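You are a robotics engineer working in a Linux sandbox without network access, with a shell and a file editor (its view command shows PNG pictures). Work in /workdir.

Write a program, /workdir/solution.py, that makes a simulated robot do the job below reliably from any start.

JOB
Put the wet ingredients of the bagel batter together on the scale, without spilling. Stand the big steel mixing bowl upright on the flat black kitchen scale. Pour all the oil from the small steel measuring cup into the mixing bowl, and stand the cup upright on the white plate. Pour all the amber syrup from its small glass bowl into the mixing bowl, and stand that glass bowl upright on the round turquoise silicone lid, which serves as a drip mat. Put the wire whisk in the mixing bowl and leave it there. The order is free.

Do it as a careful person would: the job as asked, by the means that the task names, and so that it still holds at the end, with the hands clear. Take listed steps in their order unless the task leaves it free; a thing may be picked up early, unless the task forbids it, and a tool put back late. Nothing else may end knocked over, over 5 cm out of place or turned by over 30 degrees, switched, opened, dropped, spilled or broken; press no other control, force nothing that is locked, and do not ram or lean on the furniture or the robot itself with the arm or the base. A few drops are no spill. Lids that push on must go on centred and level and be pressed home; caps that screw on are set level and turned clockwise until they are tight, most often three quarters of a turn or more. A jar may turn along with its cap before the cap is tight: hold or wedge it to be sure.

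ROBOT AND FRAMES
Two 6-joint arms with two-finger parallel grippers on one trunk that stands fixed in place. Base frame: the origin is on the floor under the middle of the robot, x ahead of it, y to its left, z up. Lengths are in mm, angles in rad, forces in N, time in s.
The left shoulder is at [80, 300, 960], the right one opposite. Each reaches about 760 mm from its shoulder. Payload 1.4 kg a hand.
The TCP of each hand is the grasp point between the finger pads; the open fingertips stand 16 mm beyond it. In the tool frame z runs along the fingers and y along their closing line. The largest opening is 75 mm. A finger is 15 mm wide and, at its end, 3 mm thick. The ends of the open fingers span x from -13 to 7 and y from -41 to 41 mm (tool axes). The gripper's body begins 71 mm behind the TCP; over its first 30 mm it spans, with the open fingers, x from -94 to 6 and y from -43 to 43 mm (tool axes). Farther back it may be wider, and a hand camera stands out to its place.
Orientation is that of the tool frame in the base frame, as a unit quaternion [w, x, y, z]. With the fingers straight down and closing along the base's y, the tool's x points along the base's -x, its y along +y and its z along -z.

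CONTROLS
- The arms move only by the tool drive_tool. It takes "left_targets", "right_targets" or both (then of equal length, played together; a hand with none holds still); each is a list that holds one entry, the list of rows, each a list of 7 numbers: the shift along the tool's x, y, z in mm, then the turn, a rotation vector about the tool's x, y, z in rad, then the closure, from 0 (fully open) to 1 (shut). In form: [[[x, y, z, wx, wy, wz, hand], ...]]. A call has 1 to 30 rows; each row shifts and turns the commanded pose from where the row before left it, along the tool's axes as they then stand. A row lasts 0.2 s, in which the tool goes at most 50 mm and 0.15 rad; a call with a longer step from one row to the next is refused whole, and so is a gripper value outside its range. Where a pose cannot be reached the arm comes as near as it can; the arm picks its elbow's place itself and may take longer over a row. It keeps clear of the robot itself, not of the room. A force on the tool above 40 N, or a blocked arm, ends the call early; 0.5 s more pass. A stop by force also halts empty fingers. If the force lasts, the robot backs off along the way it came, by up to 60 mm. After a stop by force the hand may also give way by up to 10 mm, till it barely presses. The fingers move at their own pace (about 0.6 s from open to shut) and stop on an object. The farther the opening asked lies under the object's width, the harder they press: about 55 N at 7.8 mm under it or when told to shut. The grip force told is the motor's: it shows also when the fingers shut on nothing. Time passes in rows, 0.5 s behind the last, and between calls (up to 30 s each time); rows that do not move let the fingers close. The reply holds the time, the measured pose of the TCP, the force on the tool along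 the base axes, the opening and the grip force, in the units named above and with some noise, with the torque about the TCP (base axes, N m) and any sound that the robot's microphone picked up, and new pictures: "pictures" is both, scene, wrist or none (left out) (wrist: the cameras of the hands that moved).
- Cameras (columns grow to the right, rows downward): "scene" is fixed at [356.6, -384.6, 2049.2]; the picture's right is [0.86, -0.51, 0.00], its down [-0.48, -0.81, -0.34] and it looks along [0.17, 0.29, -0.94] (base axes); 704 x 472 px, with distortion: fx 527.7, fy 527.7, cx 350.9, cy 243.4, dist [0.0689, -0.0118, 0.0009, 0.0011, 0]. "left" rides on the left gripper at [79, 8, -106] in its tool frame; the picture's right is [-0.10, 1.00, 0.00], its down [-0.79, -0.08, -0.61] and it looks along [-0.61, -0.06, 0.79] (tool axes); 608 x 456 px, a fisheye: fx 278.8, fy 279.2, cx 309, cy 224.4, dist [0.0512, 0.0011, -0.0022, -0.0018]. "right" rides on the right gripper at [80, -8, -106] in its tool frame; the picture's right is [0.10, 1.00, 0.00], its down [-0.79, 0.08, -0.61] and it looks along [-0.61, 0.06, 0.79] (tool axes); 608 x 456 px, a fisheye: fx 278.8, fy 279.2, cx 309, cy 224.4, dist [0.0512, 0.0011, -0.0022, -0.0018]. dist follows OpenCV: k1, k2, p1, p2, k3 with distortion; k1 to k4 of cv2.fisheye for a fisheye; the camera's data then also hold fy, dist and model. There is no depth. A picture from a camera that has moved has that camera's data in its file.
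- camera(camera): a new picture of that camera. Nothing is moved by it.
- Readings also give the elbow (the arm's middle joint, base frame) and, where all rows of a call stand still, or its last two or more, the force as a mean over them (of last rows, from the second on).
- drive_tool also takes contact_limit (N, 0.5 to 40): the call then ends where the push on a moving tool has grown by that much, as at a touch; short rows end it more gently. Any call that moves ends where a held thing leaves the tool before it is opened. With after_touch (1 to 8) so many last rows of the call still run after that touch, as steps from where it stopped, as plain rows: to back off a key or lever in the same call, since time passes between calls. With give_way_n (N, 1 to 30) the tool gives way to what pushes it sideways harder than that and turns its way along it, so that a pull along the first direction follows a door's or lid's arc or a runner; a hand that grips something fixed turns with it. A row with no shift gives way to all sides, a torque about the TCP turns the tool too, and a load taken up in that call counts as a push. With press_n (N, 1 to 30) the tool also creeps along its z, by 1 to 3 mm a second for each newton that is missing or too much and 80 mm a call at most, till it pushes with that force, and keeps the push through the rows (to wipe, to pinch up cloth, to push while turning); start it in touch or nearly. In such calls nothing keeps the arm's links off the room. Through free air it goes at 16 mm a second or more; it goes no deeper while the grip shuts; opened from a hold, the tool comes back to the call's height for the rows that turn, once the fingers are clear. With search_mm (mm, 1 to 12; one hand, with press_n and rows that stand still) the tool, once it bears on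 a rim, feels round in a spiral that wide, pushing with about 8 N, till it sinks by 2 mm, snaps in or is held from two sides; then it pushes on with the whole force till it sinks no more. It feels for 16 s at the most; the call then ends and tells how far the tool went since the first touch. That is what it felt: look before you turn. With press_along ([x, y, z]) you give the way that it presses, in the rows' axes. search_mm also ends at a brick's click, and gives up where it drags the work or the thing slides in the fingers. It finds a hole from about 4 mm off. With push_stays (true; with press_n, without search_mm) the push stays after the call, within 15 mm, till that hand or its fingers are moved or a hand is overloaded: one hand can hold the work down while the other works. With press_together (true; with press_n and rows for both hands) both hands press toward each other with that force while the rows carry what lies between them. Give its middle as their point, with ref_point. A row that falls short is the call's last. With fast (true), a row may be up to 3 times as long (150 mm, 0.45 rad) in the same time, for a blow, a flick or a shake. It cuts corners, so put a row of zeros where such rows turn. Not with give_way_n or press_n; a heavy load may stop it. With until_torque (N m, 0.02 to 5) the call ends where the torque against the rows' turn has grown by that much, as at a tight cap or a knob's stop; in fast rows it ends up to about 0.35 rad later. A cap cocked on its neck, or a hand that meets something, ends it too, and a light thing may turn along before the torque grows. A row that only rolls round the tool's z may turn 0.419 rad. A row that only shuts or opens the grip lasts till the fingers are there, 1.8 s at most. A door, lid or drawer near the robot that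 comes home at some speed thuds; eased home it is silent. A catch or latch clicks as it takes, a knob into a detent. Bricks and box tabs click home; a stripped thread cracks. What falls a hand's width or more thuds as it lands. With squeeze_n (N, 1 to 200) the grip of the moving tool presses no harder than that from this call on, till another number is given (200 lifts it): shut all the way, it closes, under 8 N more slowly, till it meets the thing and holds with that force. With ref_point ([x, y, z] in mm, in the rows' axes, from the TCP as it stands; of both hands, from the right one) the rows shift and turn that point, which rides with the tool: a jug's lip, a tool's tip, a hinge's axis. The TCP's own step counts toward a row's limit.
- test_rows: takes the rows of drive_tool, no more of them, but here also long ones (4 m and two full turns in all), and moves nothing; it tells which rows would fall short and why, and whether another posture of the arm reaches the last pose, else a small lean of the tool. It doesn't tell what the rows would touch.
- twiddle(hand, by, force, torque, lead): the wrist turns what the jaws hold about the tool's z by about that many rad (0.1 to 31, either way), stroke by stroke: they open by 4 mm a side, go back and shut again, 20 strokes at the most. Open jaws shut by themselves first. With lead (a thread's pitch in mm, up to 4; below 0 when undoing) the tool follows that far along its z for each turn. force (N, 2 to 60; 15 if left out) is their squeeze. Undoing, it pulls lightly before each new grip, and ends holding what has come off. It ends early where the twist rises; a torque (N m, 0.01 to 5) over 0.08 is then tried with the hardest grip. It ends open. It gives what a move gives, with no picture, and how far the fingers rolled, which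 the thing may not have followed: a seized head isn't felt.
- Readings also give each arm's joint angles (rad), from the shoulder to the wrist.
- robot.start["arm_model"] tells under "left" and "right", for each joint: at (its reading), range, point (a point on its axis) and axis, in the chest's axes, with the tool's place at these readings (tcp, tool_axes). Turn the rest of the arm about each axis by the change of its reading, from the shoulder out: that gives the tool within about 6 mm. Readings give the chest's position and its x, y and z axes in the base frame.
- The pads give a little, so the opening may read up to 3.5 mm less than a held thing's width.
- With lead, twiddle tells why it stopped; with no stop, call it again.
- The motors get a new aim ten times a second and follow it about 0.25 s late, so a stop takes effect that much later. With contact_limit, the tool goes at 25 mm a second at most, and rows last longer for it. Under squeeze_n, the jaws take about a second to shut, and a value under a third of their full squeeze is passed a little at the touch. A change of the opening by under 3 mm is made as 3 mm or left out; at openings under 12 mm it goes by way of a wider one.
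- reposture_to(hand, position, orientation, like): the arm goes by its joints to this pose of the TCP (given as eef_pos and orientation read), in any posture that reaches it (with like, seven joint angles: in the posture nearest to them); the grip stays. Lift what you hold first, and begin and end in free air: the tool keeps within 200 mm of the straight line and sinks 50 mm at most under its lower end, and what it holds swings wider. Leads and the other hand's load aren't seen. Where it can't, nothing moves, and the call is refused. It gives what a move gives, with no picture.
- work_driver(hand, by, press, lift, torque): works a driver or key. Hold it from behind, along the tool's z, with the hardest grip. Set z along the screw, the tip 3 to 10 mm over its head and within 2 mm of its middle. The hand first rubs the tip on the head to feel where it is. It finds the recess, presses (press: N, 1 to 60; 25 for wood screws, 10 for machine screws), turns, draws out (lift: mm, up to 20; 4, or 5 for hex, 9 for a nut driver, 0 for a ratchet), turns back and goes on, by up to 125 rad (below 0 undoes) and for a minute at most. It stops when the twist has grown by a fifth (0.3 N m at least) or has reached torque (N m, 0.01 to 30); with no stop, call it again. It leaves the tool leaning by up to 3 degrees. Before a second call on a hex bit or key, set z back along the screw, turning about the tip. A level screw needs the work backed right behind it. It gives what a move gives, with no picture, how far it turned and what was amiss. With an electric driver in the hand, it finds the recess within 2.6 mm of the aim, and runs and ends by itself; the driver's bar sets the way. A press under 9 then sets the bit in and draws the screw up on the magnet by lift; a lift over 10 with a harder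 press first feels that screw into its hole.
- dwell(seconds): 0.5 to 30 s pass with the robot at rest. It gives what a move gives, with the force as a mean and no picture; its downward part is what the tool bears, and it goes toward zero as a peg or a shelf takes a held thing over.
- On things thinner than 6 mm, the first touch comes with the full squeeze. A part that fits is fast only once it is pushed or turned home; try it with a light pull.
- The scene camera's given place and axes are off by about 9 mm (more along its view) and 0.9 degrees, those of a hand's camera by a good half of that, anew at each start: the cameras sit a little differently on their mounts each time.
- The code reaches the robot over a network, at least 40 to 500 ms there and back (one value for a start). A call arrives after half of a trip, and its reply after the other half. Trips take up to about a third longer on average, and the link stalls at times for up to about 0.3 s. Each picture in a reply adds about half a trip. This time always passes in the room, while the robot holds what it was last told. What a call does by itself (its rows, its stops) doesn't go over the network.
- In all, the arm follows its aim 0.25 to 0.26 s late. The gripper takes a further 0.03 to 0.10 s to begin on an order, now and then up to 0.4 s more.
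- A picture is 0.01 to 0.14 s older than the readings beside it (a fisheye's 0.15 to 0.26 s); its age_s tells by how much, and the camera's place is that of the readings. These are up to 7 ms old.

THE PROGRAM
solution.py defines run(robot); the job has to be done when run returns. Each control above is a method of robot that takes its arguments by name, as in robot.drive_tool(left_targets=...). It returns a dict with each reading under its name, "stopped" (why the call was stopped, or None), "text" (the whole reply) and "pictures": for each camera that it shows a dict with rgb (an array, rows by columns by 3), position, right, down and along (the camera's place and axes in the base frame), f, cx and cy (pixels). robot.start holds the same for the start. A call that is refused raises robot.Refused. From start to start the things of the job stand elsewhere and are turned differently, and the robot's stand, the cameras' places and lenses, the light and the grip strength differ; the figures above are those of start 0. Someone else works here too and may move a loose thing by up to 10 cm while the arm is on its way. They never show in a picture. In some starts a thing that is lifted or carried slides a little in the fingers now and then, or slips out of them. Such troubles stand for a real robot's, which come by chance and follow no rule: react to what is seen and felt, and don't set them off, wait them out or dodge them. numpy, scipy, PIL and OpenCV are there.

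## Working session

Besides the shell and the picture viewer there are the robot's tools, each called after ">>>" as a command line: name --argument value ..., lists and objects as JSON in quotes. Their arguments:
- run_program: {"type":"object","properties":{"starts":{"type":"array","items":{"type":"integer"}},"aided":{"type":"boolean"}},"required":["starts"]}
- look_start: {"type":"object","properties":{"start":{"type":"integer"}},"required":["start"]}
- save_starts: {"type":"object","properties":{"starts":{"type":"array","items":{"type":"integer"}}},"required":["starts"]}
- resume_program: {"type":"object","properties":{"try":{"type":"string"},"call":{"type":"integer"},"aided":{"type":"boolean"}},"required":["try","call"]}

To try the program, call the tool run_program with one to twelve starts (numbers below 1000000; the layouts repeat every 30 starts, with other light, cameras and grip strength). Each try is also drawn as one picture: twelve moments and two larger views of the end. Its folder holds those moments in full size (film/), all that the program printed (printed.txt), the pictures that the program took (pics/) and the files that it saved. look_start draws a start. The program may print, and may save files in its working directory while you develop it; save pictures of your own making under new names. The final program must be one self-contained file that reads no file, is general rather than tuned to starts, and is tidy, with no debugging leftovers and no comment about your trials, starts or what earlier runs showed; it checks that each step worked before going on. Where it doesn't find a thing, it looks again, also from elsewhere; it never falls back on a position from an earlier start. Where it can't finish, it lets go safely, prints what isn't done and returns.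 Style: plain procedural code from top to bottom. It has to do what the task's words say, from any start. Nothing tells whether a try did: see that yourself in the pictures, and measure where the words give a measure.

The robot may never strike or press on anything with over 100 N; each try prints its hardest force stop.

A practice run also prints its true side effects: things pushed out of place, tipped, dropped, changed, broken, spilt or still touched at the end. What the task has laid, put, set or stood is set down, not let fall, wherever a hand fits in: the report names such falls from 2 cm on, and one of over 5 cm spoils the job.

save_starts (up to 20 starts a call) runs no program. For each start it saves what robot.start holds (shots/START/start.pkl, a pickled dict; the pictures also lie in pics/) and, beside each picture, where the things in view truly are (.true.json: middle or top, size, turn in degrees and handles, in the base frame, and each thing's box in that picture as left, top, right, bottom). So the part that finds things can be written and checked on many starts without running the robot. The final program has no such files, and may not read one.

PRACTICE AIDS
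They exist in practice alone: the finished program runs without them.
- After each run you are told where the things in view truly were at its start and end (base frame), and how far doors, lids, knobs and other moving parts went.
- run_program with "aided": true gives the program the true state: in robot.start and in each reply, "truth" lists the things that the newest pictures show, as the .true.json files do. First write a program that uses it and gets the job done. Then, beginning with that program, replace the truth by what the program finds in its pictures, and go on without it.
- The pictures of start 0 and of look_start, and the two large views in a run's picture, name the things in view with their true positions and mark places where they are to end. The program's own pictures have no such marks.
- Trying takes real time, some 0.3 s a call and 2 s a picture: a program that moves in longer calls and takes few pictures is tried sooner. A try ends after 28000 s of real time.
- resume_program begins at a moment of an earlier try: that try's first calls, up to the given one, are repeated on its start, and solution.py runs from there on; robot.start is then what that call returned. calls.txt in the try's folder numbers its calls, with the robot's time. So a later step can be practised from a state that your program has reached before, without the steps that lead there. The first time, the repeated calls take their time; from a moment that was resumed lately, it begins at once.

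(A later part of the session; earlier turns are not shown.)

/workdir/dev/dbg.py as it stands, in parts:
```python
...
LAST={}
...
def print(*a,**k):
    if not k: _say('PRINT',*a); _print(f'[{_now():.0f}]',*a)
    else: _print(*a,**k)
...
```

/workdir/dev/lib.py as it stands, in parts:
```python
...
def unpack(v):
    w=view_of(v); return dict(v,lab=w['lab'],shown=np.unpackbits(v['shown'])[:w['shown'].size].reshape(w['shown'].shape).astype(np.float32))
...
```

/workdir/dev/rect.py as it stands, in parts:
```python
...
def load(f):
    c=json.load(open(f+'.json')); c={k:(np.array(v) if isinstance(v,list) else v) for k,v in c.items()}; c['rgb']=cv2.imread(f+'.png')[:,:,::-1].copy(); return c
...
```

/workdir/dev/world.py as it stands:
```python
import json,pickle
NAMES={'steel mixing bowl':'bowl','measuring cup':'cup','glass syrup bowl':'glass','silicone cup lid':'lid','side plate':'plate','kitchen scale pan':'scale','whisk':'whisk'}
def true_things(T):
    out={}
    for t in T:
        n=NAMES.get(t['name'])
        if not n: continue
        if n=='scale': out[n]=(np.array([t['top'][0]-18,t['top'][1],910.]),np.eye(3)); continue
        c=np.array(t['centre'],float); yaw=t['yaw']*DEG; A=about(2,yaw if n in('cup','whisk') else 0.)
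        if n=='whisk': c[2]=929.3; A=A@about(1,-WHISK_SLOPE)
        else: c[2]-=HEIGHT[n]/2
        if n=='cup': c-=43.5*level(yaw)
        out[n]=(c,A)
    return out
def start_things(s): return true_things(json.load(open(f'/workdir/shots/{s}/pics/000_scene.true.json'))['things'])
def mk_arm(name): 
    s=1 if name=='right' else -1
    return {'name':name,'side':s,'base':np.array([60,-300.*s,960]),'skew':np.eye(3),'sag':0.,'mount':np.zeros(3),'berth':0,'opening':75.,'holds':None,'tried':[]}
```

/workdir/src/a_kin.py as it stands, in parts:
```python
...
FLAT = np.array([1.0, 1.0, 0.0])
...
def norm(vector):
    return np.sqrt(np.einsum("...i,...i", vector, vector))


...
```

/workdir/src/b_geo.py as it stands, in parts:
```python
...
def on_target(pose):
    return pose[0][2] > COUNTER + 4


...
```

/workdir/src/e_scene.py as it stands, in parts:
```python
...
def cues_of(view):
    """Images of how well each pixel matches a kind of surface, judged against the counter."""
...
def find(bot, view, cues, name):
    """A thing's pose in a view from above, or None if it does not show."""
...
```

```bash
cd /workdir && cat src/g_job.py
```

```text
# ---------------------------------------------------------------- keeping track of the things

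FAR_OUTLINE = {"bowl": 0.36, "cup": 0.37, "glass": 0.42, "lid": 0.46, "plate": 0.46}
NEAR_OUTLINE = {"cup": 0.33, "glass": 0.3, "lid": 0.42, "plate": 0.38}
FAINT_OUTLINE = 0.3  # enough for a vessel that the scene camera shows in the same place
LEAST_WIDTH = 1.5
HOLD_SPREAD = {"bowl": (5, 5, 10, 9, 9, 0), "cup": (4, 4, 5, 7, 7, 0), "glass": (3, 3, 4, 5, 5, 0)}
GRIP_WIDTHS = {"bowl": (4, 22), "cup": (LEAST_WIDTH, 15), "glass": (LEAST_WIDTH, 15), "whisk": (16, 26)}


def look(bot, view, *names):
    """Renew the places of those things that show in a view; returns the names of those that do not."""
    cues, hidden = cues_of(view), []
    for name in names:
        pose = find(bot, view, cues, name)
        if pose is None:
            hidden.append(name)
        else:
            bot["things"][name] = pose
    return hidden


def look_from_hands(bot, name):
    """Look for a thing with the hands' cameras, first where it was seen last. If it is still there, that truer place stands."""
    things, last = bot["things"], bot["things"].get(name)
    for spot in ([last[0]] if last else []) + list(grid([470, 700], [-360, -120, 120, 360], [COUNTER]).T):
        arm = min(bot["arms"], key=lambda arm: norm(spot - arm["base"]))
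        near = np.r_[arm["side"] * heading_of(spot - arm["base"]), 0.4, 1.5, 1.1, PARKED[4:]]
        travel(bot, arm, plan_look(things, arm, name, spot, 400, 58, near))
        hidden = look(bot, hand_view(bot, arm), name)
        park(bot, arm)
        if not hidden:
            if last and norm(things[name][0] - last[0]) < 35:
                things[name] = last
            return True
        things.pop(name, None)
    return False


def survey(bot):
    """With both arms parked, find all things anew, but for a target that is covered by what stands on it."""
    covered = [TARGET[name] for name, pose in bot["things"].items() if name in PROFILE and on_target(pose)]
    for name in look(bot, scene_view(bot), *without(LEAST_MATCH, *covered)):
        if name not in bot["lost"] and not look_from_hands(bot, name):
            bot["lost"].add(name)
        if name in bot["lost"]:
            bot["things"].pop(name, None)


def check_place(bot, name):
    """Make sure from above that a thing has not been moved; tells whether it shows at all."""
    before = bot["things"][name]
    hidden = look(bot, scene_view(bot), name)
    if norm((bot["things"][name][0] - before[0]) * FLAT) > 20:
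        raise Setback(f"the {name} has been moved")
    bot["things"][name] = before
    return not hidden


def sight(bot, arm, name, spread, least):
    """Fit a standing thing's outline in the hand's picture, after a check from above.

    Its height and uprightness are known, so they tell how the hand truly lies. What is left over
    corrects the thing's place, and with it all that the scene camera has given.
    """
    seen = check_place(bot, name)
    view, (position, tool), guess = hand_view(bot, arm), hand_pose(bot, arm), bot["things"][name]
    (at, axes), clarity = fit_pose(view, name, guess, spread, position)
    if clarity > (FAINT_OUTLINE if seen and name in PROFILE else least):
        righting = turn(np.cross(axes[:, 2], UP))
        shift = position + righting @ (at - position) - guess[0]
        arm["skew"], arm["sag"] = arm["skew"] @ tool.T @ righting @ tool, arm["sag"] + shift[2]
        bot["scene shift"] = bot["scene shift"] + shift * FLAT
        bot["things"].update({other: (pose[0] + shift * FLAT, pose[1]) for other, pose in bot["things"].items()})
    elif not seen:
        raise Setback(f"the {name} does not show where it was")


def sight_whisk(bot, arm, least, leeway):
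    """Correct the whisk's place from the hand's picture."""
    before = bot["things"]["whisk"]
    pose, match = fit_handle(hand_view(bot, arm), before, leeway)
    if match < least or norm(pose[0] - before[0] + (pose[1] - before[1]) @ WHISK_GRIP) > leeway:
        raise Setback("the whisk does not show where it was")
    bot["things"]["whisk"] = pose


def sight_from_afar(bot, arm, name, q):
    """On the way to these joint angles, stop where the hand's camera shows a thing well, and sight it."""
    things, (at, axes) = bot["things"], bot["things"][name]
    if name == "whisk":
        travel(bot, arm, plan_look(things, arm, name, at + axes @ WHISK_HANDLE, 240, 55, raised(arm, q, 110)))
        sight_whisk(bot, arm, 0.48, 150)
    else:
        top, steepness = at + HEIGHT[name] * UP, 54 if name == "bowl" else 33
        travel(bot, arm, plan_look(things, arm, name, top, 150 + 1.3 * RADIUS[name], steepness, raised(arm, q, 90)))
        sight(bot, arm, name, (16, 16, 6, 3, 3, 0), FAR_OUTLINE[name])


def sight_from_near(bot, arm, name):
    """Sight a thing once more from just above it. The mixing bowl is too big for that, and it hides the scale."""
    if name == "whisk":
        sight_whisk(bot, arm, 0.45, 30)
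    elif name == "bowl":
        check_place(bot, name)
    elif name != "scale":
        sight(bot, arm, name, (6, 6, 7, 1.5, 1.5, 0), NEAR_OUTLINE[name])


def in_hand(bot, arm):
    return arm["holds"] is not None and grip_width(bot, arm) > LEAST_WIDTH


def well_gripped(bot, arm):
    least, most = GRIP_WIDTHS[arm["holds"]]
    return least < grip_width(bot, arm) < most


def check_hold(bot, arm):
    if not in_hand(bot, arm):
        raise Setback(f"the {arm['holds']} has slipped out of the hand")


def measure_hold(bot, arm):
    """Correct a vessel's hold from pictures, since it may turn or slide between the fingers."""
    name = arm["holds"]
    check_hold(bot, arm)
    if name == "whisk":
        return
    view, tool = hand_view(bot, arm), hand_pose(bot, arm)
    pose, clarity = fit_pose(view, name, thing_pose(arm["hold"], tool), HOLD_SPREAD[name], tool[0])
    if name == "bowl":
        pose, clarity = fit_pose(scene_view(bot), name, pose, (12, 12, 0, 0, 0, 0))
    if clarity > CLEAR_OUTLINE:
        arm["hold"] = hold_of(tool, pose)


def grip_depth(arm):
    """How far the fingertips reach down the wall of the held vessel."""
    at, axes = arm["hold"]
    return HEIGHT[arm["holds"]] - ([0, 0, 16] - at) @ axes[:, 2]


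# ---------------------------------------------------------------- taking, pouring and putting


def hover(bot, arm, q):
    height = {None: 50, "bowl": 55}.get(arm["holds"], 35)
    travel(bot, arm, raised(arm, q, height + 5))
    settle(bot, arm, raised(arm, q, height), 4)


def let_go(bot, arm):
    """Open the fingers, and note where the thing is left."""
    name, pose = arm["holds"], thing_pose(arm["hold"], hand_pose(bot, arm))
    arm["holds"], bot["things"][name] = None, pose if name == "whisk" else standing(bot["things"], name, pose)
    set_opening(bot, arm, OPENING[name], 5)


def set_down(bot, arm, q):
    """From just above these joint angles, lower the held thing, give its weight over and let go."""
    settle(bot, arm, raised(arm, q, 25), 3)
    check_hold(bot, arm)
    lower(bot, arm, tool_pose(arm, q)[0][2], 6)
    follow(bot, arm, raised(arm, joints(bot, arm), -16), 0.25)
    let_go(bot, arm)


def take(bot, name):
    """Grip a thing and lift it; returns the arm that holds it."""
    things = bot["things"]
    arm, side, x = choose_grip(bot["arms"], things, name)[1:]
    if arm is None:
        raise Setback(f"the {name} is out of reach")

    def grip(guess=None):
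        x[:] = plan_grip(things, name, arm, side, guess)[0]
        return solve_arm(arm, *grip_of(name, things[name], side, x)[0])[0]

    arm["tried"].append((name, side))
    set_opening(bot, arm, OPENING[name], 1)
    sight_from_afar(bot, arm, name, grip(x.copy()))
    hover(bot, arm, grip())
    sight_from_near(bot, arm, name)
    settle(bot, arm, raised(arm, grip(x.copy()), 40))
    lower(bot, arm, grip_of(name, things[name], side, x)[0][0][2] - 25 * (name == "whisk"))
    if name == "whisk":
        sight_whisk(bot, arm, 0.35, 20)
    pose, hold, _ = grip_of(name, things[name], side, x)
    missed = hand_pose(bot, arm)[0] - pose[0]
    if missed[2] > (25 if name == "whisk" else 9):
        arm["berth"] = min(arm["berth"] + 4, 8)
        raise Setback(f"the fingers did not get down around the {name}")
    arm["holds"], arm["hold"] = name, (hold[0] - pose[1].T @ missed * [1, 0, name != "whisk"], hold[1])
    arm["taken from"] = things.pop(name)
    set_opening(bot, arm, 0, 5)
    if not well_gripped(bot, arm):
        let_go(bot, arm)
        raise Setback(f"the fingers missed the {name}")
    lift = np.array([raised(arm, arm["aim"], 25), plan_aloft(things, arm, arm["taken from"], 65)])
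    follow(bot, arm, raised(arm, lift, LOAD_SAG[name]), 0.35)
    measure_hold(bot, arm)
    if not well_gripped(bot, arm) or name in WALL and grip_depth(arm) < 0.3 * WALL[name][2]:
        raise Setback(f"the {name} hangs by its very edge")
    return arm


def pour(bot, arm):
    """Tip the held vessel over the mixing bowl, let it drain and right it again."""
    name = arm["holds"]
    look(bot, scene_view(bot), "bowl")
    stops, off = plan_pour(bot["things"], arm)
    if off > POUR_RADIUS:
        raise Setback(f"there is no safe way to pour from the {name}")
    travel(bot, arm, stops[0])
    settle(bot, arm, stops[0], 6)
    check_place(bot, "bowl")
    check_hold(bot, arm)
    stops += arm["aim"] - stops[0]
    try:
        follow(bot, arm, stops[1:], 0.25)
        bot["readings"] = bot["robot"].dwell(seconds=DRAIN_TIME[name])
        bot["emptied"].add(name)
    finally:
        follow(bot, arm, stops[norm((stops - arm["aim"]) * LEVERS).argmin()::-1], 0.5)


def put(bot, arm):
    """Set the held thing down in its place."""
    things, name, target = bot["things"], arm["holds"], TARGET[arm["holds"]]
    check_hold(bot, arm)
    if not on_target(arm["taken from"]):
        look(bot, scene_view(bot), target)
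    if name != "bowl":
        sight_from_afar(bot, arm, target, plan_rest(things, arm)[1])
        measure_hold(bot, arm)
    plan, rest = plan_rest(things, arm)
    hover(bot, arm, rest)
    sight_from_near(bot, arm, target)
    measure_hold(bot, arm)
    set_down(bot, arm, plan_rest(things, arm, plan)[1])
    arm["tried"].clear()
    if name == "whisk":
        follow(bot, arm, solve_arm(arm, *drawn_back(tool_pose(arm, arm["aim"])))[0], 0.3)


def deliver(bot, arm):
    """Empty the held thing if it is to pour, and put it in its place; both are tried up to three times."""
    for _ in range(3):
        try:
            if is_full(bot, arm["holds"]):
                pour(bot, arm)
            put(bot, arm)
        except Setback as trouble:
            print("Setback:", trouble)
        if not in_hand(bot, arm):
            return


def clear_hands(bot):
    """Set back what could not be delivered, draw the fingers off and park the arms."""
    for arm in bot["arms"]:
        if in_hand(bot, arm):
            back = plan_aloft(bot["things"], arm, arm["taken from"], 0)
            hover(bot, arm, back)
            set_down(bot, arm, back)
        if arm["holds"]:
            let_go(bot, arm)
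        if norm(arm["aim"] - PARKED) > 0.01:
            follow(bot, arm, raised(arm, arm["aim"], 75), 0.4)
            park(bot, arm)


# ---------------------------------------------------------------- the job

STEPS = {"bowl": "stand the mixing bowl on the scale", "glass": "pour the syrup and stand its bowl on the lid",
         "cup": "pour the oil and stand its cup on the plate", "whisk": "put the whisk in the mixing bowl"}


def new_bot(robot):
    bot = {"robot": robot, "readings": robot.start, "arms": [], "things": {}, "scene shift": np.zeros(3),
           "emptied": set(), "lost": set(), "tries": dict.fromkeys(STEPS, 0)}
    for name, side in (("left", -1), ("right", 1)):
        arm = {"name": name, "side": side, "base": BASES[name], "skew": np.eye(3), "sag": USUAL_SAG,
               "mount": np.zeros(3), "berth": 0, "opening": FULL_OPENING, "holds": None, "tried": []}
        bot["arms"].append(dict(arm, aim=joints(bot, arm)))
    return bot


def get_ready(bot, arm):
    """Draw an arm back from the counter, then up and out of the scene camera's view."""
    follow(bot, arm, [arm["aim"] + [0, -0.25, 0.25, 0, 0, 0], np.r_[arm["aim"][0], PARKED[1:]], PARKED])
    calibrate_mount(bot, arm)
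    anchor(bot, arm, PARKED)


def open_steps(bot):
    return [name for name in STEPS if not in_place(bot["things"], name) or is_full(bot, name)]


def workable_steps(bot):
    return [name for name in open_steps(bot) if bot["tries"][name] < 6 and {"bowl", name, TARGET[name]} <= set(bot["things"])]


def make_way(bot):
    """If on the scale the mixing bowl hampers the grip on the glass, it has to wait on the counter until that is done."""
    things = bot["things"]
    if "glass" not in workable_steps(bot) or "scale" not in things:
        things.pop("spot", None)
    elif "spot" not in things:
        places = things["bowl"][0] if in_place(things, "bowl") else seat_of(things, "bowl"), find_spot(scene_view(bot), things)
        if places[1] is not None:
            on_scale, aside = (choose_grip(bot["arms"], dict(things, bowl=(at, np.eye(3))), "glass")[0] for at in places)
            if aside + 15 < on_scale:
                things["spot"] = places[1], np.eye(3)


def run(robot):
    bot = new_bot(robot)
    for arm in bot["arms"]:
        try:
            get_ready(bot, arm)
        except (Setback, robot.Refused) as trouble:
            print("Setback:", trouble)
    for _ in range(28):
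        try:
            clear_hands(bot)
            survey(bot)
            make_way(bot)
            if not workable_steps(bot):
                break
            name = workable_steps(bot)[0]
            bot["tries"][name] += 1
            deliver(bot, take(bot, name))
        except (Setback, robot.Refused) as trouble:
            print("Setback:", trouble)
    bot["things"].pop("spot", None)
    for name in open_steps(bot):
        print("Not done:", STEPS[name])
    if not open_steps(bot):
        print("All four steps are done.")
```

```bash
cd /workdir && cat src/d_cam.py; cat dev/t82.py; cat dev/t69.py
```

```text
# ---------------------------------------------------------------- pictures and outlines
# A view is a picture's dict with "axes" (right, down and along as columns) and "lab" added.

RIM = {"bowl": (124.8, 124.0, 4.2, 1.2), "cup": (37.2, 50.6, 1.8, 1.4), "glass": (40.3, 48.5, 1.7, 1.5),
       "lid": (53.0, 16.0, 4.0, 4.0), "plate": (97.0, 18.0, 2.5, 2.0)}  # radius, height, half width, half depth
FLANK = {"bowl": np.array([[76, 19], [100, 45], [114, 75], [120.5, 110]]),
         "cup": np.array([[35.0, 4], [36.2, 46]]),
         "glass": np.array([[23, 2], [31, 10], [36, 19], [39, 29], [40.5, 43]])}
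ARC = 6  # points in a piece of outline


def view_of(picture):
    axes = np.array([picture["right"], picture["down"], picture["along"]], float).T
    lab = cv2.cvtColor(cv2.GaussianBlur(np.asarray(picture["rgb"], np.float32) / 255, (0, 0), 0.6), cv2.COLOR_RGB2Lab)
    shown = np.pad(np.ones(np.subtract(lab.shape[:2], 6), np.float32), 3)
    return dict(picture, position=np.array(picture["position"], float), axes=turn(turn_of(axes)), lab=lab, shown=shown)


def scene_view(bot):
    """A new picture of the scene camera, with the arms marked as not shown."""
    view = view_of(bot["robot"].camera(camera="scene")["pictures"]["scene"])
    view["position"] += bot["scene shift"]
    for arm in bot["arms"]:
        fingers = placed(finger_balls(grip_width(bot, arm)), *hand_pose(bot, arm))
        for middles, radii in (arm_balls(arm, joints(bot, arm)), fingers):
            sizes = (radii + 14) * view["f"] / norm(middles - view["position"])
            for spot, size in zip(pixels(view, middles), sizes):
                cv2.circle(view["shown"], (int(spot[0]), int(spot[1])), int(size), 0, -1)
    return view


def hand_view(bot, arm):
    """A new picture of a hand's camera at rest, placed where that camera truly is."""
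    set_opening(bot, arm, arm["opening"], 1, pictures="wrist")
    view, tool = view_of(bot["readings"]["pictures"][arm["name"]]), hand_pose(bot, arm)
    at, axes = hold_of(arm_chain(arm, joints(bot, arm))[5:], (view["position"], view["axes"]))
    view["position"], view["axes"] = thing_pose((at + arm["mount"], axes), tool)
    hide_fingers(view, tool, grip_width(bot, arm))
    return view


def hide_fingers(view, tool, width):
    finger = np.array([[4, 0, 16], [4, 4, 16], [5, 6, 4], [9, 13, -28], [9, 22, -45], [-40, 0, -36], [-80, 0, -60.0]])
    body = grid([-90, 6], [-45, 45], [-100, -50]).T
    for corners in ((finger + [0, width / 2, 0]) * [1, -1, 1], finger + [0, width / 2, 0], body):
        cv2.fillConvexPoly(view["shown"], cv2.convexHull(np.int32(pixels(view, tool[0] + corners @ tool[1].T))), 0)


def pixels(view, points):
    """Where points of the base frame show in the picture."""
    x, y, z = np.moveaxis((points - view["position"]) @ view["axes"], -1, 0)
    k = view["dist"]
    if view["model"] == "fisheye":
        radial = np.hypot(x, y) + 1e-9
        angle = np.arctan2(radial, z)
        scale = angle * np.polyval([*k[3::-1], 1], angle**2) / radial
        u, v = x * scale, y * scale
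    else:
        x, y = x / z, y / z
        square = x * x + y * y
        scale = np.polyval([k[4], k[1], k[0], 1], np.minimum(square, 2)) + 2 * (k[2] * y + k[3] * x)
        u, v = x * scale + k[3] * square, y * scale + k[2] * square
    return np.stack([view["cx"] + view["f"] * u, view["cy"] + view["fy"] * v], -1)


def read_at(image, spots):
    """The image's values at pixel places; zero outside of it."""
    flat = np.nan_to_num(spots.reshape(-1, 2), nan=-9).astype(np.float32)
    padded = np.pad(flat, ((0, -len(flat) % 512), (0, 0))).reshape(-1, 512, 2)
    values = cv2.remap(image, padded, None, cv2.INTER_LINEAR)
    return values.reshape((-1,) + image.shape[2:])[:len(flat)].reshape(spots.shape[:-1] + image.shape[2:])


def straight_arcs(corners, pieces):
    """Arcs along the line between two corners (... x 2 x 3)."""
    share = np.linspace(0, 1, pieces * ARC).reshape(pieces, ARC, 1)
    return corners[..., None, :1, :] * (1 - share) + corners[..., None, 1:, :] * share


def outline(name, eye):
    """Arcs of a thing's outline in its own frame, for each eye (eyes x arcs x points x 3); NaN where hidden."""
    if name == "scale":
        sides = np.array([[[-98, 84, 16], [98, 84, 16]], [[109, -73, 16], [109, 73, 16.0]]])
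        return straight_arcs(np.vstack([sides, sides * [-1, -1, 1]]), 3).reshape(1, -1, ARC, 3)
    radius, height, width, depth = RIM[name]
    facing, eyes = heading_of(eye)[:, None, None], eye[:, None, None]
    beside = name != "glass" and eye[0, 2] < 1.3 * height
    sweep = np.arccos(min(radius / norm(eye[0, :2]), 0.9)) if beside else np.pi
    outward = level(facing + sweep * np.linspace(-1, 1, 12 * ARC, endpoint=False).reshape(12, ARC))
    rim = radius * outward + height * UP
    aside = unit(np.cross(np.cross(UP, outward), rim - eyes))
    reach = aside * [width, width, depth]
    aside = reach * [width, width, depth] / norm(reach)[..., None] + aside * short_of(norm(reach), norm(rim - eyes) / 480)[..., None]
    if name not in FLANK or eye[0, 2] > 600:
        return np.concatenate([rim - aside] + [rim + aside] * (name in FLANK), 1)

    def past_rim(points):
        """How far from the middle the lines of sight cross the rim's plane."""
        share = (height - points[..., 2:]) / np.maximum(eyes[..., 2:] - points[..., 2:], 1)
        return norm((points + share * (eyes - points)) * FLAT)[..., None]

    z = np.linspace(FLANK[name][0, 1], FLANK[name][-1, 1], 3 * ARC)
    r = np.interp(z, FLANK[name][:, 1], FLANK[name][:, 0])
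    graze = (r - np.gradient(r, z) * (z - eye[:, 2:])) / norm(eye[:, :2])[:, None]
    graze = np.arccos(np.where(np.abs(graze) < 1, graze, np.nan))
    flanks = np.concatenate([r[:, None] * level(facing[:, 0] + side * graze) + z[:, None] * UP for side in (1, -1)], 1)
    flanks = flanks.reshape(-1, 6, ARC, 3)
    arcs = [rim - aside, rim + aside, np.where(past_rim(flanks) > radius, flanks, np.nan)]
    if name == "bowl" and not beside:
        floor = 54.5 * outward + 9 * UP
        arcs.append(np.where(past_rim(floor) < radius - width, floor, np.nan))
    return np.concatenate(arcs, 1)


def slopes_of(view, blur):
    """How steeply the colour changes to the right and downward, with slow changes of the light taken out."""
    band = cv2.GaussianBlur(view["lab"], (0, 0), blur) - 0.6 * cv2.GaussianBlur(view["lab"], (0, 0), 2 * blur + 1.5)
    band *= np.float32([1.3, 1.95, 1.95]) * np.float32(blur + 1)
    return [cv2.Sobel(band, cv2.CV_32F, *order, scale=1 / 8) for order in ((1, 0), (0, 1))]


def in_picture(view, spots):
    return (read_at(view["shown"], spots) > 0.99).all(-1)


def edge_strength(view, slopes, arcs):
    """How clearly and evenly the picture changes across each arc, from 0 to 1."""
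    spots = pixels(view, arcs)
    tangent = unit(np.gradient(spots, axis=-2)).astype(np.float32)
    across, down = (read_at(slope, spots) for slope in slopes)
    over = across * tangent[..., 1:] - down * tangent[..., :1]
    along = across * tangent[..., :1] + down * tangent[..., 1:]
    signal = norm(over.mean(-2))
    noise = np.sqrt((over.var(-2) + (along**2).mean(-2)).sum(-1))
    return np.where(in_picture(view, spots), signal / (signal + noise + 3), 0.2)


def fit_pose(view, name, guess, spread, pivot=None):
    """The pose that fits a thing's outline best near a guess, and how well it does (0 to 1).

    The spread tells how far it may be shifted along the guess's axes (mm), and turned about
    these axes through the pivot (degrees).
    """
    spread, pivot = np.array(spread, float) * [1, 1, 1, DEG, DEG, DEG], guess[0] if pivot is None else pivot

    def pose(x):
        swing = turn(x[..., 3:] * spread[3:] @ guess[1].T)
        return pivot + apply(swing, guess[0] - pivot) + x[..., :3] * spread[:3] @ guess[1].T, swing @ guess[1]

    def arcs(x):
        at, axes = pose(x)
        return outline(name, apply(inverse(axes), view["position"] - at)) @ inverse(axes)[:, None] + at[:, None, None]

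    def fitted(start, blur, share, count):
        slopes = slopes_of(view, blur)
        return search(lambda x: 0.006 * (x**2).sum(-1) - edge_strength(view, slopes, arcs(x)).mean(-1),
                      start, share * (spread > 0), 12, count)

    stages = [(blur, 1.0, 700) for blur in (2.5, 1.6, 1.0)] if view["model"] == "fisheye" else [(1.0, 1.0, 100)]
    best = min((fitted(fitted(np.zeros(6), *stage)[0], 0.7, 0.3, 200) for stage in stages), key=lambda fit: fit[1])[0]
    shown = in_picture(view, pixels(view, arcs(best[None])))
    strength = edge_strength(view, slopes_of(view, 0.7), arcs(best[None]))
    return pose(best), strength[shown].sum() / max(shown.sum(), 0.4 * shown.size)


def fit_handle(view, guess, leeway):
    """The whisk's pose, most likely within the leeway of a guess, and how well it fits: its handle shows streaks, stone does not."""
    cells = np.stack(np.meshgrid(np.arange(-190, 190, 1.5), np.arange(-130, 130, 1.5), [0.0], indexing="ij"), -1)[:, :, 0]
    best = guess, 0
    for yaw in np.arange(-24, 25, 2) * DEG:
        axes = about(2, yaw) @ guess[1]
        points = guess[0] + guess[1] @ WHISK_HANDLE + cells @ axes.T
        spots = pixels(view, points + 5 * UP)
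        free = cv2.erode(np.float32(read_at(view["shown"], spots) > 0.99), np.ones((7, 5)))
        light = np.log(read_at(view["lab"], spots)[..., 0] + 10)
        along, across = (cv2.blur(np.abs(cv2.Sobel(light, -1, *order)), (3, 5)) for order in ((0, 1), (1, 0)))
        streak = free * (across - along) / (across + along + 0.1)
        strip = cv2.blur(streak, (7, 73))
        beside = np.maximum(np.roll(strip, 13, 1), np.roll(strip, -13, 1)).clip(0)
        behind = np.roll(cv2.blur(streak, (11, 13)), 47, 0)
        score = cv2.blur(streak + 0.28 * (1 - free), (11, 73)) - 0.5 * beside - 0.2 * behind - 0.15 * (norm(cells) > 1.5 * leeway)
        score *= points[..., 0] > COUNTER_EDGE + 15
        if score.max() > best[1]:
            best = (points.reshape(-1, 3)[score.argmax()] - axes @ WHISK_HANDLE, axes), score.max()
    return best


def calibrate_mount(bot, arm):
    """Find from the open fingers in its picture how far a hand's camera sits off its given place."""
    back = np.linspace(1, 44, 3 * ARC).reshape(3, ARC)
    outer = np.stack([4 + 0.1 * back, np.interp(back, [0, 12, 44], [3.95, 5.1, 11.2]), 16 - back], -1)
    inner = np.stack([0.5 - 0.75 * back, 0 * back - 0.7, 16 - back], -1)
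    best = 0
    for posture in (PARKED, PARKED - [0, 0, 0, 0.5, 0, 0], PARKED + [0.7, 0, 0, 0, 0, 0]):
        follow(bot, arm, posture)
        view, (position, axes) = hand_view(bot, arm), hand_pose(bot, arm)
        view["shown"][3:-3, 3:-3] = 1
        finger = np.vstack([outer, inner]) + [0, grip_width(bot, arm) / 2, 0]
        edges, slopes = np.vstack([finger, finger * [1, -1, 1]]), slopes_of(view, 1.0)
        shift, cost = search(lambda x: -edge_strength(view, slopes, position + (edges + x[:, None, None]) @ axes.T).mean(-1),
                             np.zeros(3), np.full(3, 6), 12, 400)
        if -cost > best:
            best, arm["mount"] = -cost, arm["mount"] - shift
        if best > 0.65:
            break
    follow(bot, arm, PARKED)
exec(open('/workdir/dev/lib.py').read())
e=logs(51)[-1]; v=unpack(e['view']); cues=cues_of(v)
last=(np.array([610.8,-153.6,910]),np.eye(3)); others={'bowl':(np.array([488.,-491,975]),np.eye(3))}
pose,m=find_by_surface(v,cues,'scale',others,last[0]); print('coarse',pose[0],heading_of(pose[1][:,0])/DEG,m)
for st in (pose,last):
    p,c=fit_pose(v,'scale',st,(6,6,0,0,0,3)); print(p[0],round(heading_of(p[1][:,0])/DEG,1),round(c,2))
exec(open('/workdir/dev/lib.py').read())
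LM={}
_fs,_fr=find_by_surface,find_by_rim
def find_by_surface(*a):
    o=_fs(*a); LM.setdefault('m',o[1]); return o
def find_by_rim(*a):
    o=_fr(*a); LM['r']=o[1]; return o
for f in sys.argv[1:]:
    L=pickle.load(open(f+'/log.pkl','rb')); row={'cup':[],'glass':[]}
    for e in L:
        if e['kind']!='scene': continue
        v=unpack(e['view']); cues=cues_of(v)
        for n in ('cup','glass'):
            if n not in e['things']: continue
            bot={'things':e['things'],'arms':e['arms'],'readings':e['readings'],'emptied':set()}; LM.clear()
            p=find(bot,v,cues,n); T=e['truth'][n][0]
            if 'r' in LM or p is None or norm(p[0]-T)>22: row[n].append(f"{e['t']:.0f}:{LM['m']:.1f}/{LM.get('r',0):.2f}/"+('NONE' if p is None else f"{norm(p[0]-T):.0f}"+'!!!!'*int(norm(p[0]-T)>22)))
    for n in row: print(f[-11:],n,' '.join(row[n]),flush=True)
```

```bash
cd /workdir && cat dev/lib.py && ls runs | tail -20 && ls runs/* | grep -c . && nproc && find runs -name log.pkl | awk -F/ '{print $2}' | sort | uniq -c | tail -15
```

```text
import glob,sys,os,time
for f in sorted(glob.glob('/workdir/src/*.py')): exec(compile(open(f).read(),f,'exec'))
exec(open('/workdir/dev/world.py').read())
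np.set_printoptions(precision=1,suppress=True,linewidth=170)
def logs(run,s="*"): return pickle.load(open(glob.glob(f"/workdir/runs/{run:03d}_start{s}/log.pkl")[0],"rb"))
def unpack(v):
    w=view_of(v); return dict(v,lab=w['lab'],shown=np.unpackbits(v['shown'])[:w['shown'].size].reshape(w['shown'].shape).astype(np.float32))
def start(s): return pickle.load(open(f'/workdir/shots/{s}/start.pkl','rb'))
def canvas(view,k=1): return cv2.resize(np.ascontiguousarray(view['rgb'][...,::-1]),None,fx=k,fy=k,interpolation=cv2.INTER_CUBIC)
def dots(im,view,P,col,k=1):
    for u,v in pixels(view,P).reshape(-1,2):
        if abs(u)<3000 and abs(v)<3000: cv2.circle(im,(int(round((u+.5)*k-.5)),int(round((v+.5)*k-.5))),0 if k==1 else 1,col,-1)
def ring(at,r,z,n=90): return at+UP*z+r*level(np.linspace(0,2*np.pi,n,endpoint=False))
def montage(ims,n,out='/workdir/dev/m0.png'):
    ims=list(ims)
    while len(ims)%n: ims.append(np.zeros_like(ims[0]))
    cv2.imwrite(out,np.vstack([np.hstack(ims[i:i+n]) for i in range(0,len(ims),n)]))
def label(im,t): im=np.ascontiguousarray(im); cv2.putText(im,t,(4,14),0,0.5,(0,0,255),1); return im
048_start259
048_start260
048_start261
048_start262
048_start263
048_start264
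049_start209
050_start12328
050_start15239
050_start20430
050_start31411
050_start42722
050_start5015
050_start53794
050_start64805
050_start7106
050_start77716
050_start88837
050_start9117
051_start7106
1394
2
      1 047_start251
      1 047_start252
      1 048_start253
      1 048_start254
      1 048_start255
      1 048_start256
      1 048_start257
      1 048_start258
      1 048_start259
      1 048_start260
      1 048_start261
      1 048_start262
      1 048_start263
      1 048_start264
      1 051_start7106
```

```bash
cd /workdir && cat src/b_geo.py src/c_move.py
```

```text
# ---------------------------------------------------------------- shapes and clearance
# A thing is a pose (at, axes): the middle of its underside, or for the whisk that of its axis.
# x runs toward the cup's handle, the whisk's wires and the scale's far end.

COUNTER, COUNTER_EDGE, BACK_ROW = 910.0, 380.0, 865.0
HEIGHT = {"bowl": 125.0, "cup": 52.0, "glass": 50.0, "lid": 20.0, "plate": 20.0, "scale": 18.0, "whisk": 0.0, "spot": 0.0}
RADIUS = {"bowl": 129.0, "cup": 39.0, "glass": 42.0, "lid": 57.0, "plate": 99.0, "scale": 139.0, "spot": 0.0}
SEAT = {"scale": np.array([18.0, 0, 18]), "lid": np.array([0.0, 0, 20]), "plate": np.array([0.0, 0, 8])}
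TARGET = {"bowl": "scale", "glass": "lid", "cup": "plate", "whisk": "bowl"}
LEEWAY = {"bowl": 25.0, "glass": 19.0, "cup": 45.0, "spot": 50.0}
DRAIN_TIME = {"glass": 22.0, "cup": 8.0}
PROFILE = {
    "bowl": np.array([[0, 6], [54.5, 6], [76, 21], [99, 46], [113, 76], [120, 121], [127, 122.0]]),
    "cup": np.array([[0, 2], [34, 2], [35.5, 46], [37, 50.0]]),
    "glass": np.array([[0, 2], [20, 2], [32, 15], [37.5, 30], [39.8, 48.0]]),
}
SCALE_HALF = np.array([110.0, 85.0])
CUP_HANDLE = np.array([[x, 0, 50, 9.0] for x in range(48, 121, 12)])
WHISK_BALLS = np.array([[x, 0, 0, 10.0] for x in range(-134, -13, 15)]
                       + [[5, 0, 0, 9], [25, 0, 0, 13], [52, 0, 0, 20], [85, 0, 0, 26], [117, 0, 0, 27]])
WHISK_HANDLE, WHISK_GRIP, WHISK_BALLOON = np.array([[-76, 0, 0], [-106, 0, 0], [117, 0, 0.0]])
WHISK_HEIGHT, WHISK_SLOPE, WHISK_LEAN = 19.3, 3.7 * DEG, 35 * DEG
SMALL_RING, LARGE_RING = (level(np.arange(0, 360, step) * DEG) for step in (45, 20))


def shell_balls(name):
    """Balls (x, y, z, radius) that cover a thing, in its own frame."""
    if name == "whisk":
        return WHISK_BALLS
    ring = LARGE_RING if name == "bowl" else SMALL_RING
    balls = np.vstack([np.c_[ring * r + UP * z, np.full(len(ring), 2)] for r, z in PROFILE[name][[1, -3, -1]]])
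    return np.vstack([balls, CUP_HANDLE]) if name == "cup" else balls


def finger_balls(opening):
    back = np.array([0, 8, 16, 26, 38, 52.0])
    low, high, thick = 5 + 0.1 * back, -2 - 0.75 * back, np.interp(back, [0, 12, 52], [3, 4.5, 14])
    edges = [np.c_[x, y + 0 * back, 16 - back, 0 * back] for x, y in ((low, 0), (low, thick), (high, 0))]
    one = np.vstack(edges + [[[0, 16, -58, 15], [-30, 10, -58, 15], [-62, 10, -62, 13]]]) + [0, opening / 2, 0, 0]
    return np.vstack([one, one * [1, -1, 1, 1]])


def hand_balls(arm):
    """The gripper's body, the wrist's barrel, the camera's stalk and the camera, in the tool frame."""
    body = [[x, y, -80, 18] for x in (-10, -44, -78) for y in (-28, 28)]
    barrel = [[-44, 0, z, 32] for z in (-112, -145, -180)]
    y = -8.0 * arm["side"]
    return np.array(body + barrel + [[10, y, -128, 7], [35, y, -124, 7], [58, y, -120, 7], [86, y, -115, 16 + arm["berth"]]])


def placed(balls, position, axes):
    """Balls of a frame in the base frame: middles (poses x balls x 3) and radii."""
    return position[..., None, :] + balls[:, :3] @ inverse(axes), balls[:, 3]


def arm_balls(arm, q):
    """Balls that cover an arm up to its fingers: ten on the upper arm and forearm first, the camera last."""
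    shoulder, elbow, end, wrist, link = arm_chain(arm, q)[:5]
    along = unit(end - elbow)
    root = elbow + 14 * along + 58 * np.cross(along, link[..., 1])
    links = [shoulder + (elbow - shoulder) * t for t in (0.5, 0.75)] + [elbow]
    links += [root + (end - root) * t for t in np.linspace(0, 1, 7)] + [wrist + 65 * link[..., 2]]
    hand, radii = placed(hand_balls(arm), *tool_pose(arm, q))
    return np.concatenate([np.stack(links, -2), hand], -2), np.r_[36, 36, 42, [32] * 6, 36, 40, radii]


def box_distance(outside):
    """Signed distance to a box, from how far a point lies beyond each pair of its sides."""
    return norm(np.maximum(outside, 0)) + np.minimum(outside.max(-1), 0)


def distance_to(name, local):
    """Distance to a thing from points in its own frame."""
    if name == "whisk":
        return (norm(local[..., None, :] - WHISK_BALLS[::2, :3]) - WHISK_BALLS[::2, 3] - 3).min(-1)
    above = np.abs(local[..., 2:] - HEIGHT[name] / 2) - HEIGHT[name] / 2
    radial = norm(local[..., :2])[..., None]
    if name == "scale":
        return box_distance(np.concatenate([np.abs(local[..., :2]) - SCALE_HALF - 11, above], -1))
    if name not in PROFILE:
        return box_distance(np.concatenate([radial - RADIUS[name], above], -1))
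    start, step = PROFILE[name][:-1], np.diff(PROFILE[name], axis=0)
    offset = np.concatenate([radial, local[..., 2:]], -1)[..., None, :] - start
    share = np.clip((offset * step).sum(-1) / (step**2).sum(-1), 0, 1)
    distance = norm(offset - share[..., None] * step).min(-1) - 2
    if name == "cup":
        return np.minimum(distance, box_distance(np.abs(local - [82, 0, 50]) - [45, 10, 2]))
    return distance


def gap(middles, radii, things, counter=True):
    """Least room between the balls and the things, the counter and what stands at its back."""
    room = np.full(middles.shape[:-1], 200.0)
    if counter:
        room = box_distance(np.stack([COUNTER_EDGE - middles[..., 0], middles[..., 2] - COUNTER], -1))
        room = np.minimum(room, box_distance(middles[..., ::2] * [-1, 1] + [BACK_ROW, -COUNTER - 130]))
    for name, (at, axes) in things.items():
        near = norm(middles - at - UP * HEIGHT[name] / 2) - radii < (140 if name == "glass" else 220)
        room[near] = np.minimum(room[near], distance_to(name, (middles[near] - at) @ axes))
    return (room - radii).min(-1)


def without(things, *names):
    return {name: pose for name, pose in things.items() if name not in names}


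def standing(things, name, pose):
    """The upright pose at the height of what it stands on there: its target or the counter."""
    place = pose[0] * FLAT + COUNTER * UP
    if name in PROFILE and TARGET[name] in things:
        at, axes = things[TARGET[name]]
        place[..., 2] += SEAT[TARGET[name]][2] * (distance_to(TARGET[name], (place - at) @ axes + UP) < 0)
    return place, about(2, heading_of(pose[1][:, 0]))


def on_target(pose):
    return pose[0][2] > COUNTER + 4


def seat_of(things, name):
    """The middle of a vessel's target, or the spot where the mixing bowl has to wait."""
    if name == "bowl" and "spot" in things:
        return things["spot"][0]
    at, axes = things[TARGET[name]]
    return at + axes @ SEAT[TARGET[name]]


def in_place(things, name):
    """Whether a vessel stands on its seat, or the whisk leans in the mixing bowl."""
    if name not in things or TARGET[name] not in things:
        return False
    if name == "whisk":
        return norm(things[name][0] - things["bowl"][0] - 100 * UP) < 90
    return norm((things[name][0] - seat_of(things, name)) * FLAT) < LEEWAY["spot" if name == "bowl" and "spot" in things else name]


def room_around(arm, q, things, front=None):
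    """Room around the arm and the balls in `front` (tool frame), and between camera and forearm."""
    middles, radii = arm_balls(arm, q)
    own = (norm(middles[..., :10, :] - middles[..., -1:, :]) - radii[:10] - radii[-1]).min(-1)
    room = np.minimum(gap(middles, radii, things), own - 10)
    return room if front is None else np.minimum(room, gap(*placed(front, *tool_pose(arm, q)), things))


def strain(arm, pose, things, front=None, margin=25, rises=0):
    """Joint angles for tool poses, and a cost for coming near the arm's limits or the things, there or higher up."""
    q, slack = solve_arm(arm, *pose)
    room = room_around(arm, np.stack([raised(arm, q, rise) for rise in np.ravel(rises)]), things, front).min(0)
    return q, 6 * short_of(slack, 1.5) + 0.3 * short_of(slack, 10) + 4 * short_of(room, 6) + 0.5 * short_of(room, margin)


# A hold is the pose of a held thing in the tool frame.


def hold_of(tool, thing):
    return apply(inverse(tool[1]), thing[0] - tool[0]), inverse(tool[1]) @ thing[1]


def thing_pose(hold, tool):
    return tool[0] + apply(tool[1], hold[0]), tool[1] @ hold[1]


def holding_pose(hold, at, axes):
    """Tool poses that bring the held thing to these poses."""
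    tool_axes = axes @ inverse(hold[1])
    return at - apply(tool_axes, hold[0]), tool_axes


def front_balls(arm):
    """The fingers and what they hold."""
    if arm["holds"] is None:
        return finger_balls(arm["opening"])
    return np.vstack([finger_balls(12), np.column_stack(placed(shell_balls(arm["holds"]), *arm["hold"]))])


# ---------------------------------------------------------------- motion
# bot holds the robot, its last readings, the arms and the things. An arm's "aim" is its command.

FULL_OPENING = 75.0
PARKED = np.array([-0.75, -0.45, 1.45, 1.1, np.pi / 2, 0])
LEVERS = np.array([550, 550, 400, 240, 180, 120.0])
USUAL_SAG = 2.0
LOAD_SAG = {None: 0, "bowl": 38, "glass": 8, "cup": 8, "whisk": 6}


def joints(bot, arm):
    return np.delete(bot["readings"][arm["name"] + "_joint angles"], 2)


def hand_pose(bot, arm):
    return tool_pose(arm, joints(bot, arm))


def grip_width(bot, arm):
    return bot["readings"][arm["name"] + "_grip_width"]


def is_full(bot, name):
    return name in DRAIN_TIME and name not in bot["emptied"]


def anchor(bot, arm, q):
    """Command these joint angles outright, so that the rows which follow start from a known pose."""
    arm["aim"] = q
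    position, axes = arm_chain(arm, q)[5:]
    x, y, z, w = Rotation.from_matrix(axes).as_quat()
    bot["readings"] = bot["robot"].reposture_to(hand=arm["name"], position=position.tolist(), orientation=[w, x, y, z],
                                                like=np.insert(q, 2, 0).tolist())


def drive(bot, arm, path, **options):
    """Command these joint angles, one set a row."""
    for first in range(0, len(path), 30):
        part = np.vstack([arm["aim"], path[first:first + 30]])
        positions, axes = arm_chain(arm, part)[5:]
        back = inverse(axes[:-1])
        closure = np.full(len(back), 1 - arm["opening"] / FULL_OPENING)
        rows = np.c_[apply(back, np.diff(positions, axis=0)), turn_of(back @ axes[1:]), closure]
        bot["readings"] = bot["robot"].drive_tool(**{arm["name"] + "_targets": [rows.tolist()]}, **options)
        arm["aim"] = part[-1]
        stopped, (position, reached) = bot["readings"]["stopped"], arm_chain(arm, joints(bot, arm))[5:]
        astray = norm(position - positions[-1]) > 70 or norm(turn_of(reached.T @ axes[-1])) > 20 * DEG
        if stopped or astray:
            anchor(bot, arm, joints(bot, arm))
            raise Setback(f"the {arm['name']} arm: {stopped or 'it did not get through'}")


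def follow(bot, arm, stops, speed=1.0):
    """Run through these joint angles, starting and ending softly; speed 1 peaks at 200 mm/s."""
    stops = np.vstack([arm["aim"], np.clip(stops, JOINT_LOW + JOINT_SPARE, JOINT_HIGH - JOINT_SPARE)])
    fine = np.vstack([stops[:1]] + [np.linspace(a, b, 20)[1:] for a, b in zip(stops, stops[1:])])
    positions, axes = arm_chain(arm, fine)[5:]
    steps = np.maximum(norm(np.diff(positions, axis=0)) / 40, norm(turn_of(inverse(axes[:-1]) @ axes[1:])) / 0.12)
    length = np.r_[0, np.cumsum(steps + 1e-6)] / speed
    count = int(length[-1] + min(length[-1], 3)) + 1
    pace = np.minimum(np.minimum(np.arange(1, count + 1), np.arange(count, 0, -1)), 4)
    marks = np.r_[np.cumsum(pace) / pace.sum(), 1] * length[-1]
    drive(bot, arm, np.stack([np.interp(marks, length, joint) for joint in fine.T], -1))


def set_opening(bot, arm, opening, rows=4, **options):
    arm["opening"] = opening
    drive(bot, arm, np.tile(arm["aim"], (rows, 1)), **options)


def settle(bot, arm, goal, within=2.0, tries=9):
    """Move the command on, past the joints' friction, until the soft arm reads the goal."""
    wanted, before = tool_pose(arm, goal), None
    for _ in range(tries):
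        now = joints(bot, arm)
        position, axes = tool_pose(arm, now)
        if norm(position - wanted[0]) < within and norm(turn_of(axes.T @ wanted[1])) < 1.5 * DEG:
            return
        step = goal - now
        if before is not None:
            stuck = (np.abs(now - before) < 0.3 * np.abs(step)) & (np.abs(step) * LEVERS > 1)
            step += stuck * np.sign(step) * 2 / LEVERS
        before = now
        follow(bot, arm, goal + np.clip(arm["aim"] + step - goal, -0.1, 0.1), 0.4)


def lower(bot, arm, height, push=12):
    """Turn the shoulder until the TCP is down at this height, or bears on something."""
    sinking, stalled = False, 0
    for _ in range(24):
        before = hand_pose(bot, arm)[0][2]
        if before < height + 1 or stalled > (push if sinking else push + 30):
            return
        step = min(max(before - height - 8, 4), 25, before - height + 1)
        follow(bot, arm, raised(arm, arm["aim"], -step), 0.3)
        sunk = before - hand_pose(bot, arm)[0][2]
        sinking = sinking or sunk > 0.6 * step
        stalled = 0 if sunk > 0.6 * step else stalled + step - sunk


def via_points(arm, q):
    """Joint angles above, beside and behind a posture, with the hand as level as it is there."""
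    position, axes = tool_pose(arm, q)
    up, back, aside = grid([25, 55, 100, 160, 230], [0, 50, 120, 220], [-0.15, 0, 0.15])
    inward = unit((arm["base"] - position) * FLAT)
    points, slack = solve_arm(arm, position + np.outer(up, UP) + np.outer(back, inward), axes)
    points[:, 0] += aside
    return np.vstack([points[slack > 2], raised(arm, q, np.array([30, 60, 120, 200])), np.r_[q[0], PARKED[1:]]])


def find_route(bot, arm, start, goal, margin=28):
    """Stops on a short way to the goal that keeps the margin, or as much room as its two ends have."""
    front, things, ends = front_balls(arm), bot["things"], np.array([start, goal])
    end_places, end_axes = tool_pose(arm, ends)
    end_room = room_around(arm, ends, things, front)

    def legs(a, b):
        q = np.linspace(*np.broadcast_arrays(a, b), 18, axis=-2)
        positions, axes = tool_pose(arm, q)
        room = room_around(arm, q, things, front)
        wanted = np.minimum(margin, (end_room + 0.25 * norm(positions[..., None, :] - end_places)).min(-1))
        lack = short_of(room, wanted - 2) + 10 * short_of(room, np.minimum(wanted - 4, 6))
        if is_full(bot, arm["holds"]):
            lack += 5 * short_of(max(tilt_of(end_axes @ arm["hold"][1]).max(), 19 * DEG), tilt_of(axes @ arm["hold"][1])) / DEG
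        return norm((b - a) * LEVERS) + 40 * lack.max(-1), lack.max(-1)

    if legs(start, goal)[1] == 0:
        return [goal]
    leaving, arriving = (np.vstack([q, via_points(arm, q)]) for q in ends)
    (out_cost, out_lack), (in_cost, in_lack) = legs(start, leaving), legs(arriving, goal)
    least = out_cost[:, None] + in_cost + norm((leaving[:, None] - arriving) * LEVERS)
    order = np.argsort(least, axis=None)
    best = (np.inf,)
    for batch in np.array_split(order[:900], 12):
        i, j = np.unravel_index(batch, least.shape)
        if least[i[0], j[0]] > best[0]:
            break
        cost, lack = legs(leaving[i], arriving[j])
        cost, lack = cost + out_cost[i] + in_cost[j], np.maximum.reduce([lack, out_lack[i], in_lack[j]])
        k = cost.argmin()
        best = min(best, (cost[k], lack[k], i[k], j[k]))
    if best[1] > 45:
        raise Setback(f"no free way for the {arm['name']} arm")
    return [leaving[best[2]], arriving[best[3]], goal]


def travel(bot, arm, goal):
    route = np.array(find_route(bot, arm, joints(bot, arm), goal))
    follow(bot, arm, raised(arm, route, LOAD_SAG[arm["holds"]]), 0.5 if arm["holds"] else 1.0)


def park(bot, arm):
    """Take the arm up and aside. How its hand truly lies has to be found anew after that."""
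    travel(bot, arm, PARKED)
    anchor(bot, arm, PARKED)
    arm["skew"], arm["sag"] = np.eye(3), USUAL_SAG
```

```bash
cd /workdir && cat > dev/t83.py <<'EOF'
exec(open('/workdir/dev/lib.py').read())
_fit=fit_pose; LAST={}
def fit_pose(*a,**k):
    o=_fit(*a,**k); LAST['o']=o; return o
rows=[]
for f in sys.argv[1:]:
    if not os.path.exists(f+'/log.pkl'): continue
    L=pickle.load(open(f+'/log.pkl','rb'))
    for e in L:
        if e['kind']!='scene' or not e.get('truth'): continue
        v=unpack(e['view']); cues=cues_of(v)
        for n in ('scale','bowl','lid','plate'):
            if n not in e['things'] or n not in e['truth']: continue
            if n=='scale' and 'bowl' in e['things'] and on_target(e['things']['bowl']): continue
            if n=='lid' and 'glass' in e['things'] and on_target(e['things']['glass']): continue
            if n=='plate' and 'cup' in e['things'] and on_target(e['things']['cup']): continue
            bot={'things':e['things'],'arms':e['arms'],'readings':e['readings'],'emptied':set()}; LAST.clear()
            p=find(bot,v,cues,n); T=e['truth'][n][0]
            if p is None: rows.append((f,e['t'],n,None,None,None,None)); continue
            c0=LAST['o'][1]
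            q,c1=_fit(v,n,e['things'][n],(6,6,0,0,0,3*(n=='scale')))
            rows.append((f,e['t'],n,norm((p[0]-T)*FLAT),c0,norm((q[0]-T)*FLAT),c1))
            if norm((p[0]-q[0])*FLAT)>6: print(f[-12:],f"{e['t']:.0f}",n,'new err %.0f c %.2f | last err %.0f c %.2f'%rows[-1][3:],flush=True)
pickle.dump(rows,open('/workdir/dev/t83_%d.pkl'%os.getpid(),'wb'))
print(len(rows),'looks; none:',sum(r[3] is None for r in rows))
EOF
(timeout 560 python3 dev/t83.py runs/048_* runs/051_* > dev/o1.txt 2>&1 &); timeout 560 python3 dev/t83.py runs/047_* > dev/o2.txt 2>&1; sleep 5; cat dev/o1.txt dev/o2.txt
```

```text
838 looks; none: 31
047_start244 119 scale new err 15 c 0.25 | last err 6 c 0.38
047_start247 523 bowl new err 19 c 0.58 | last err 12 c 0.57
047_start248 215 lid new err 8 c 0.48 | last err 5 c 0.54
943 looks; none: 50
```

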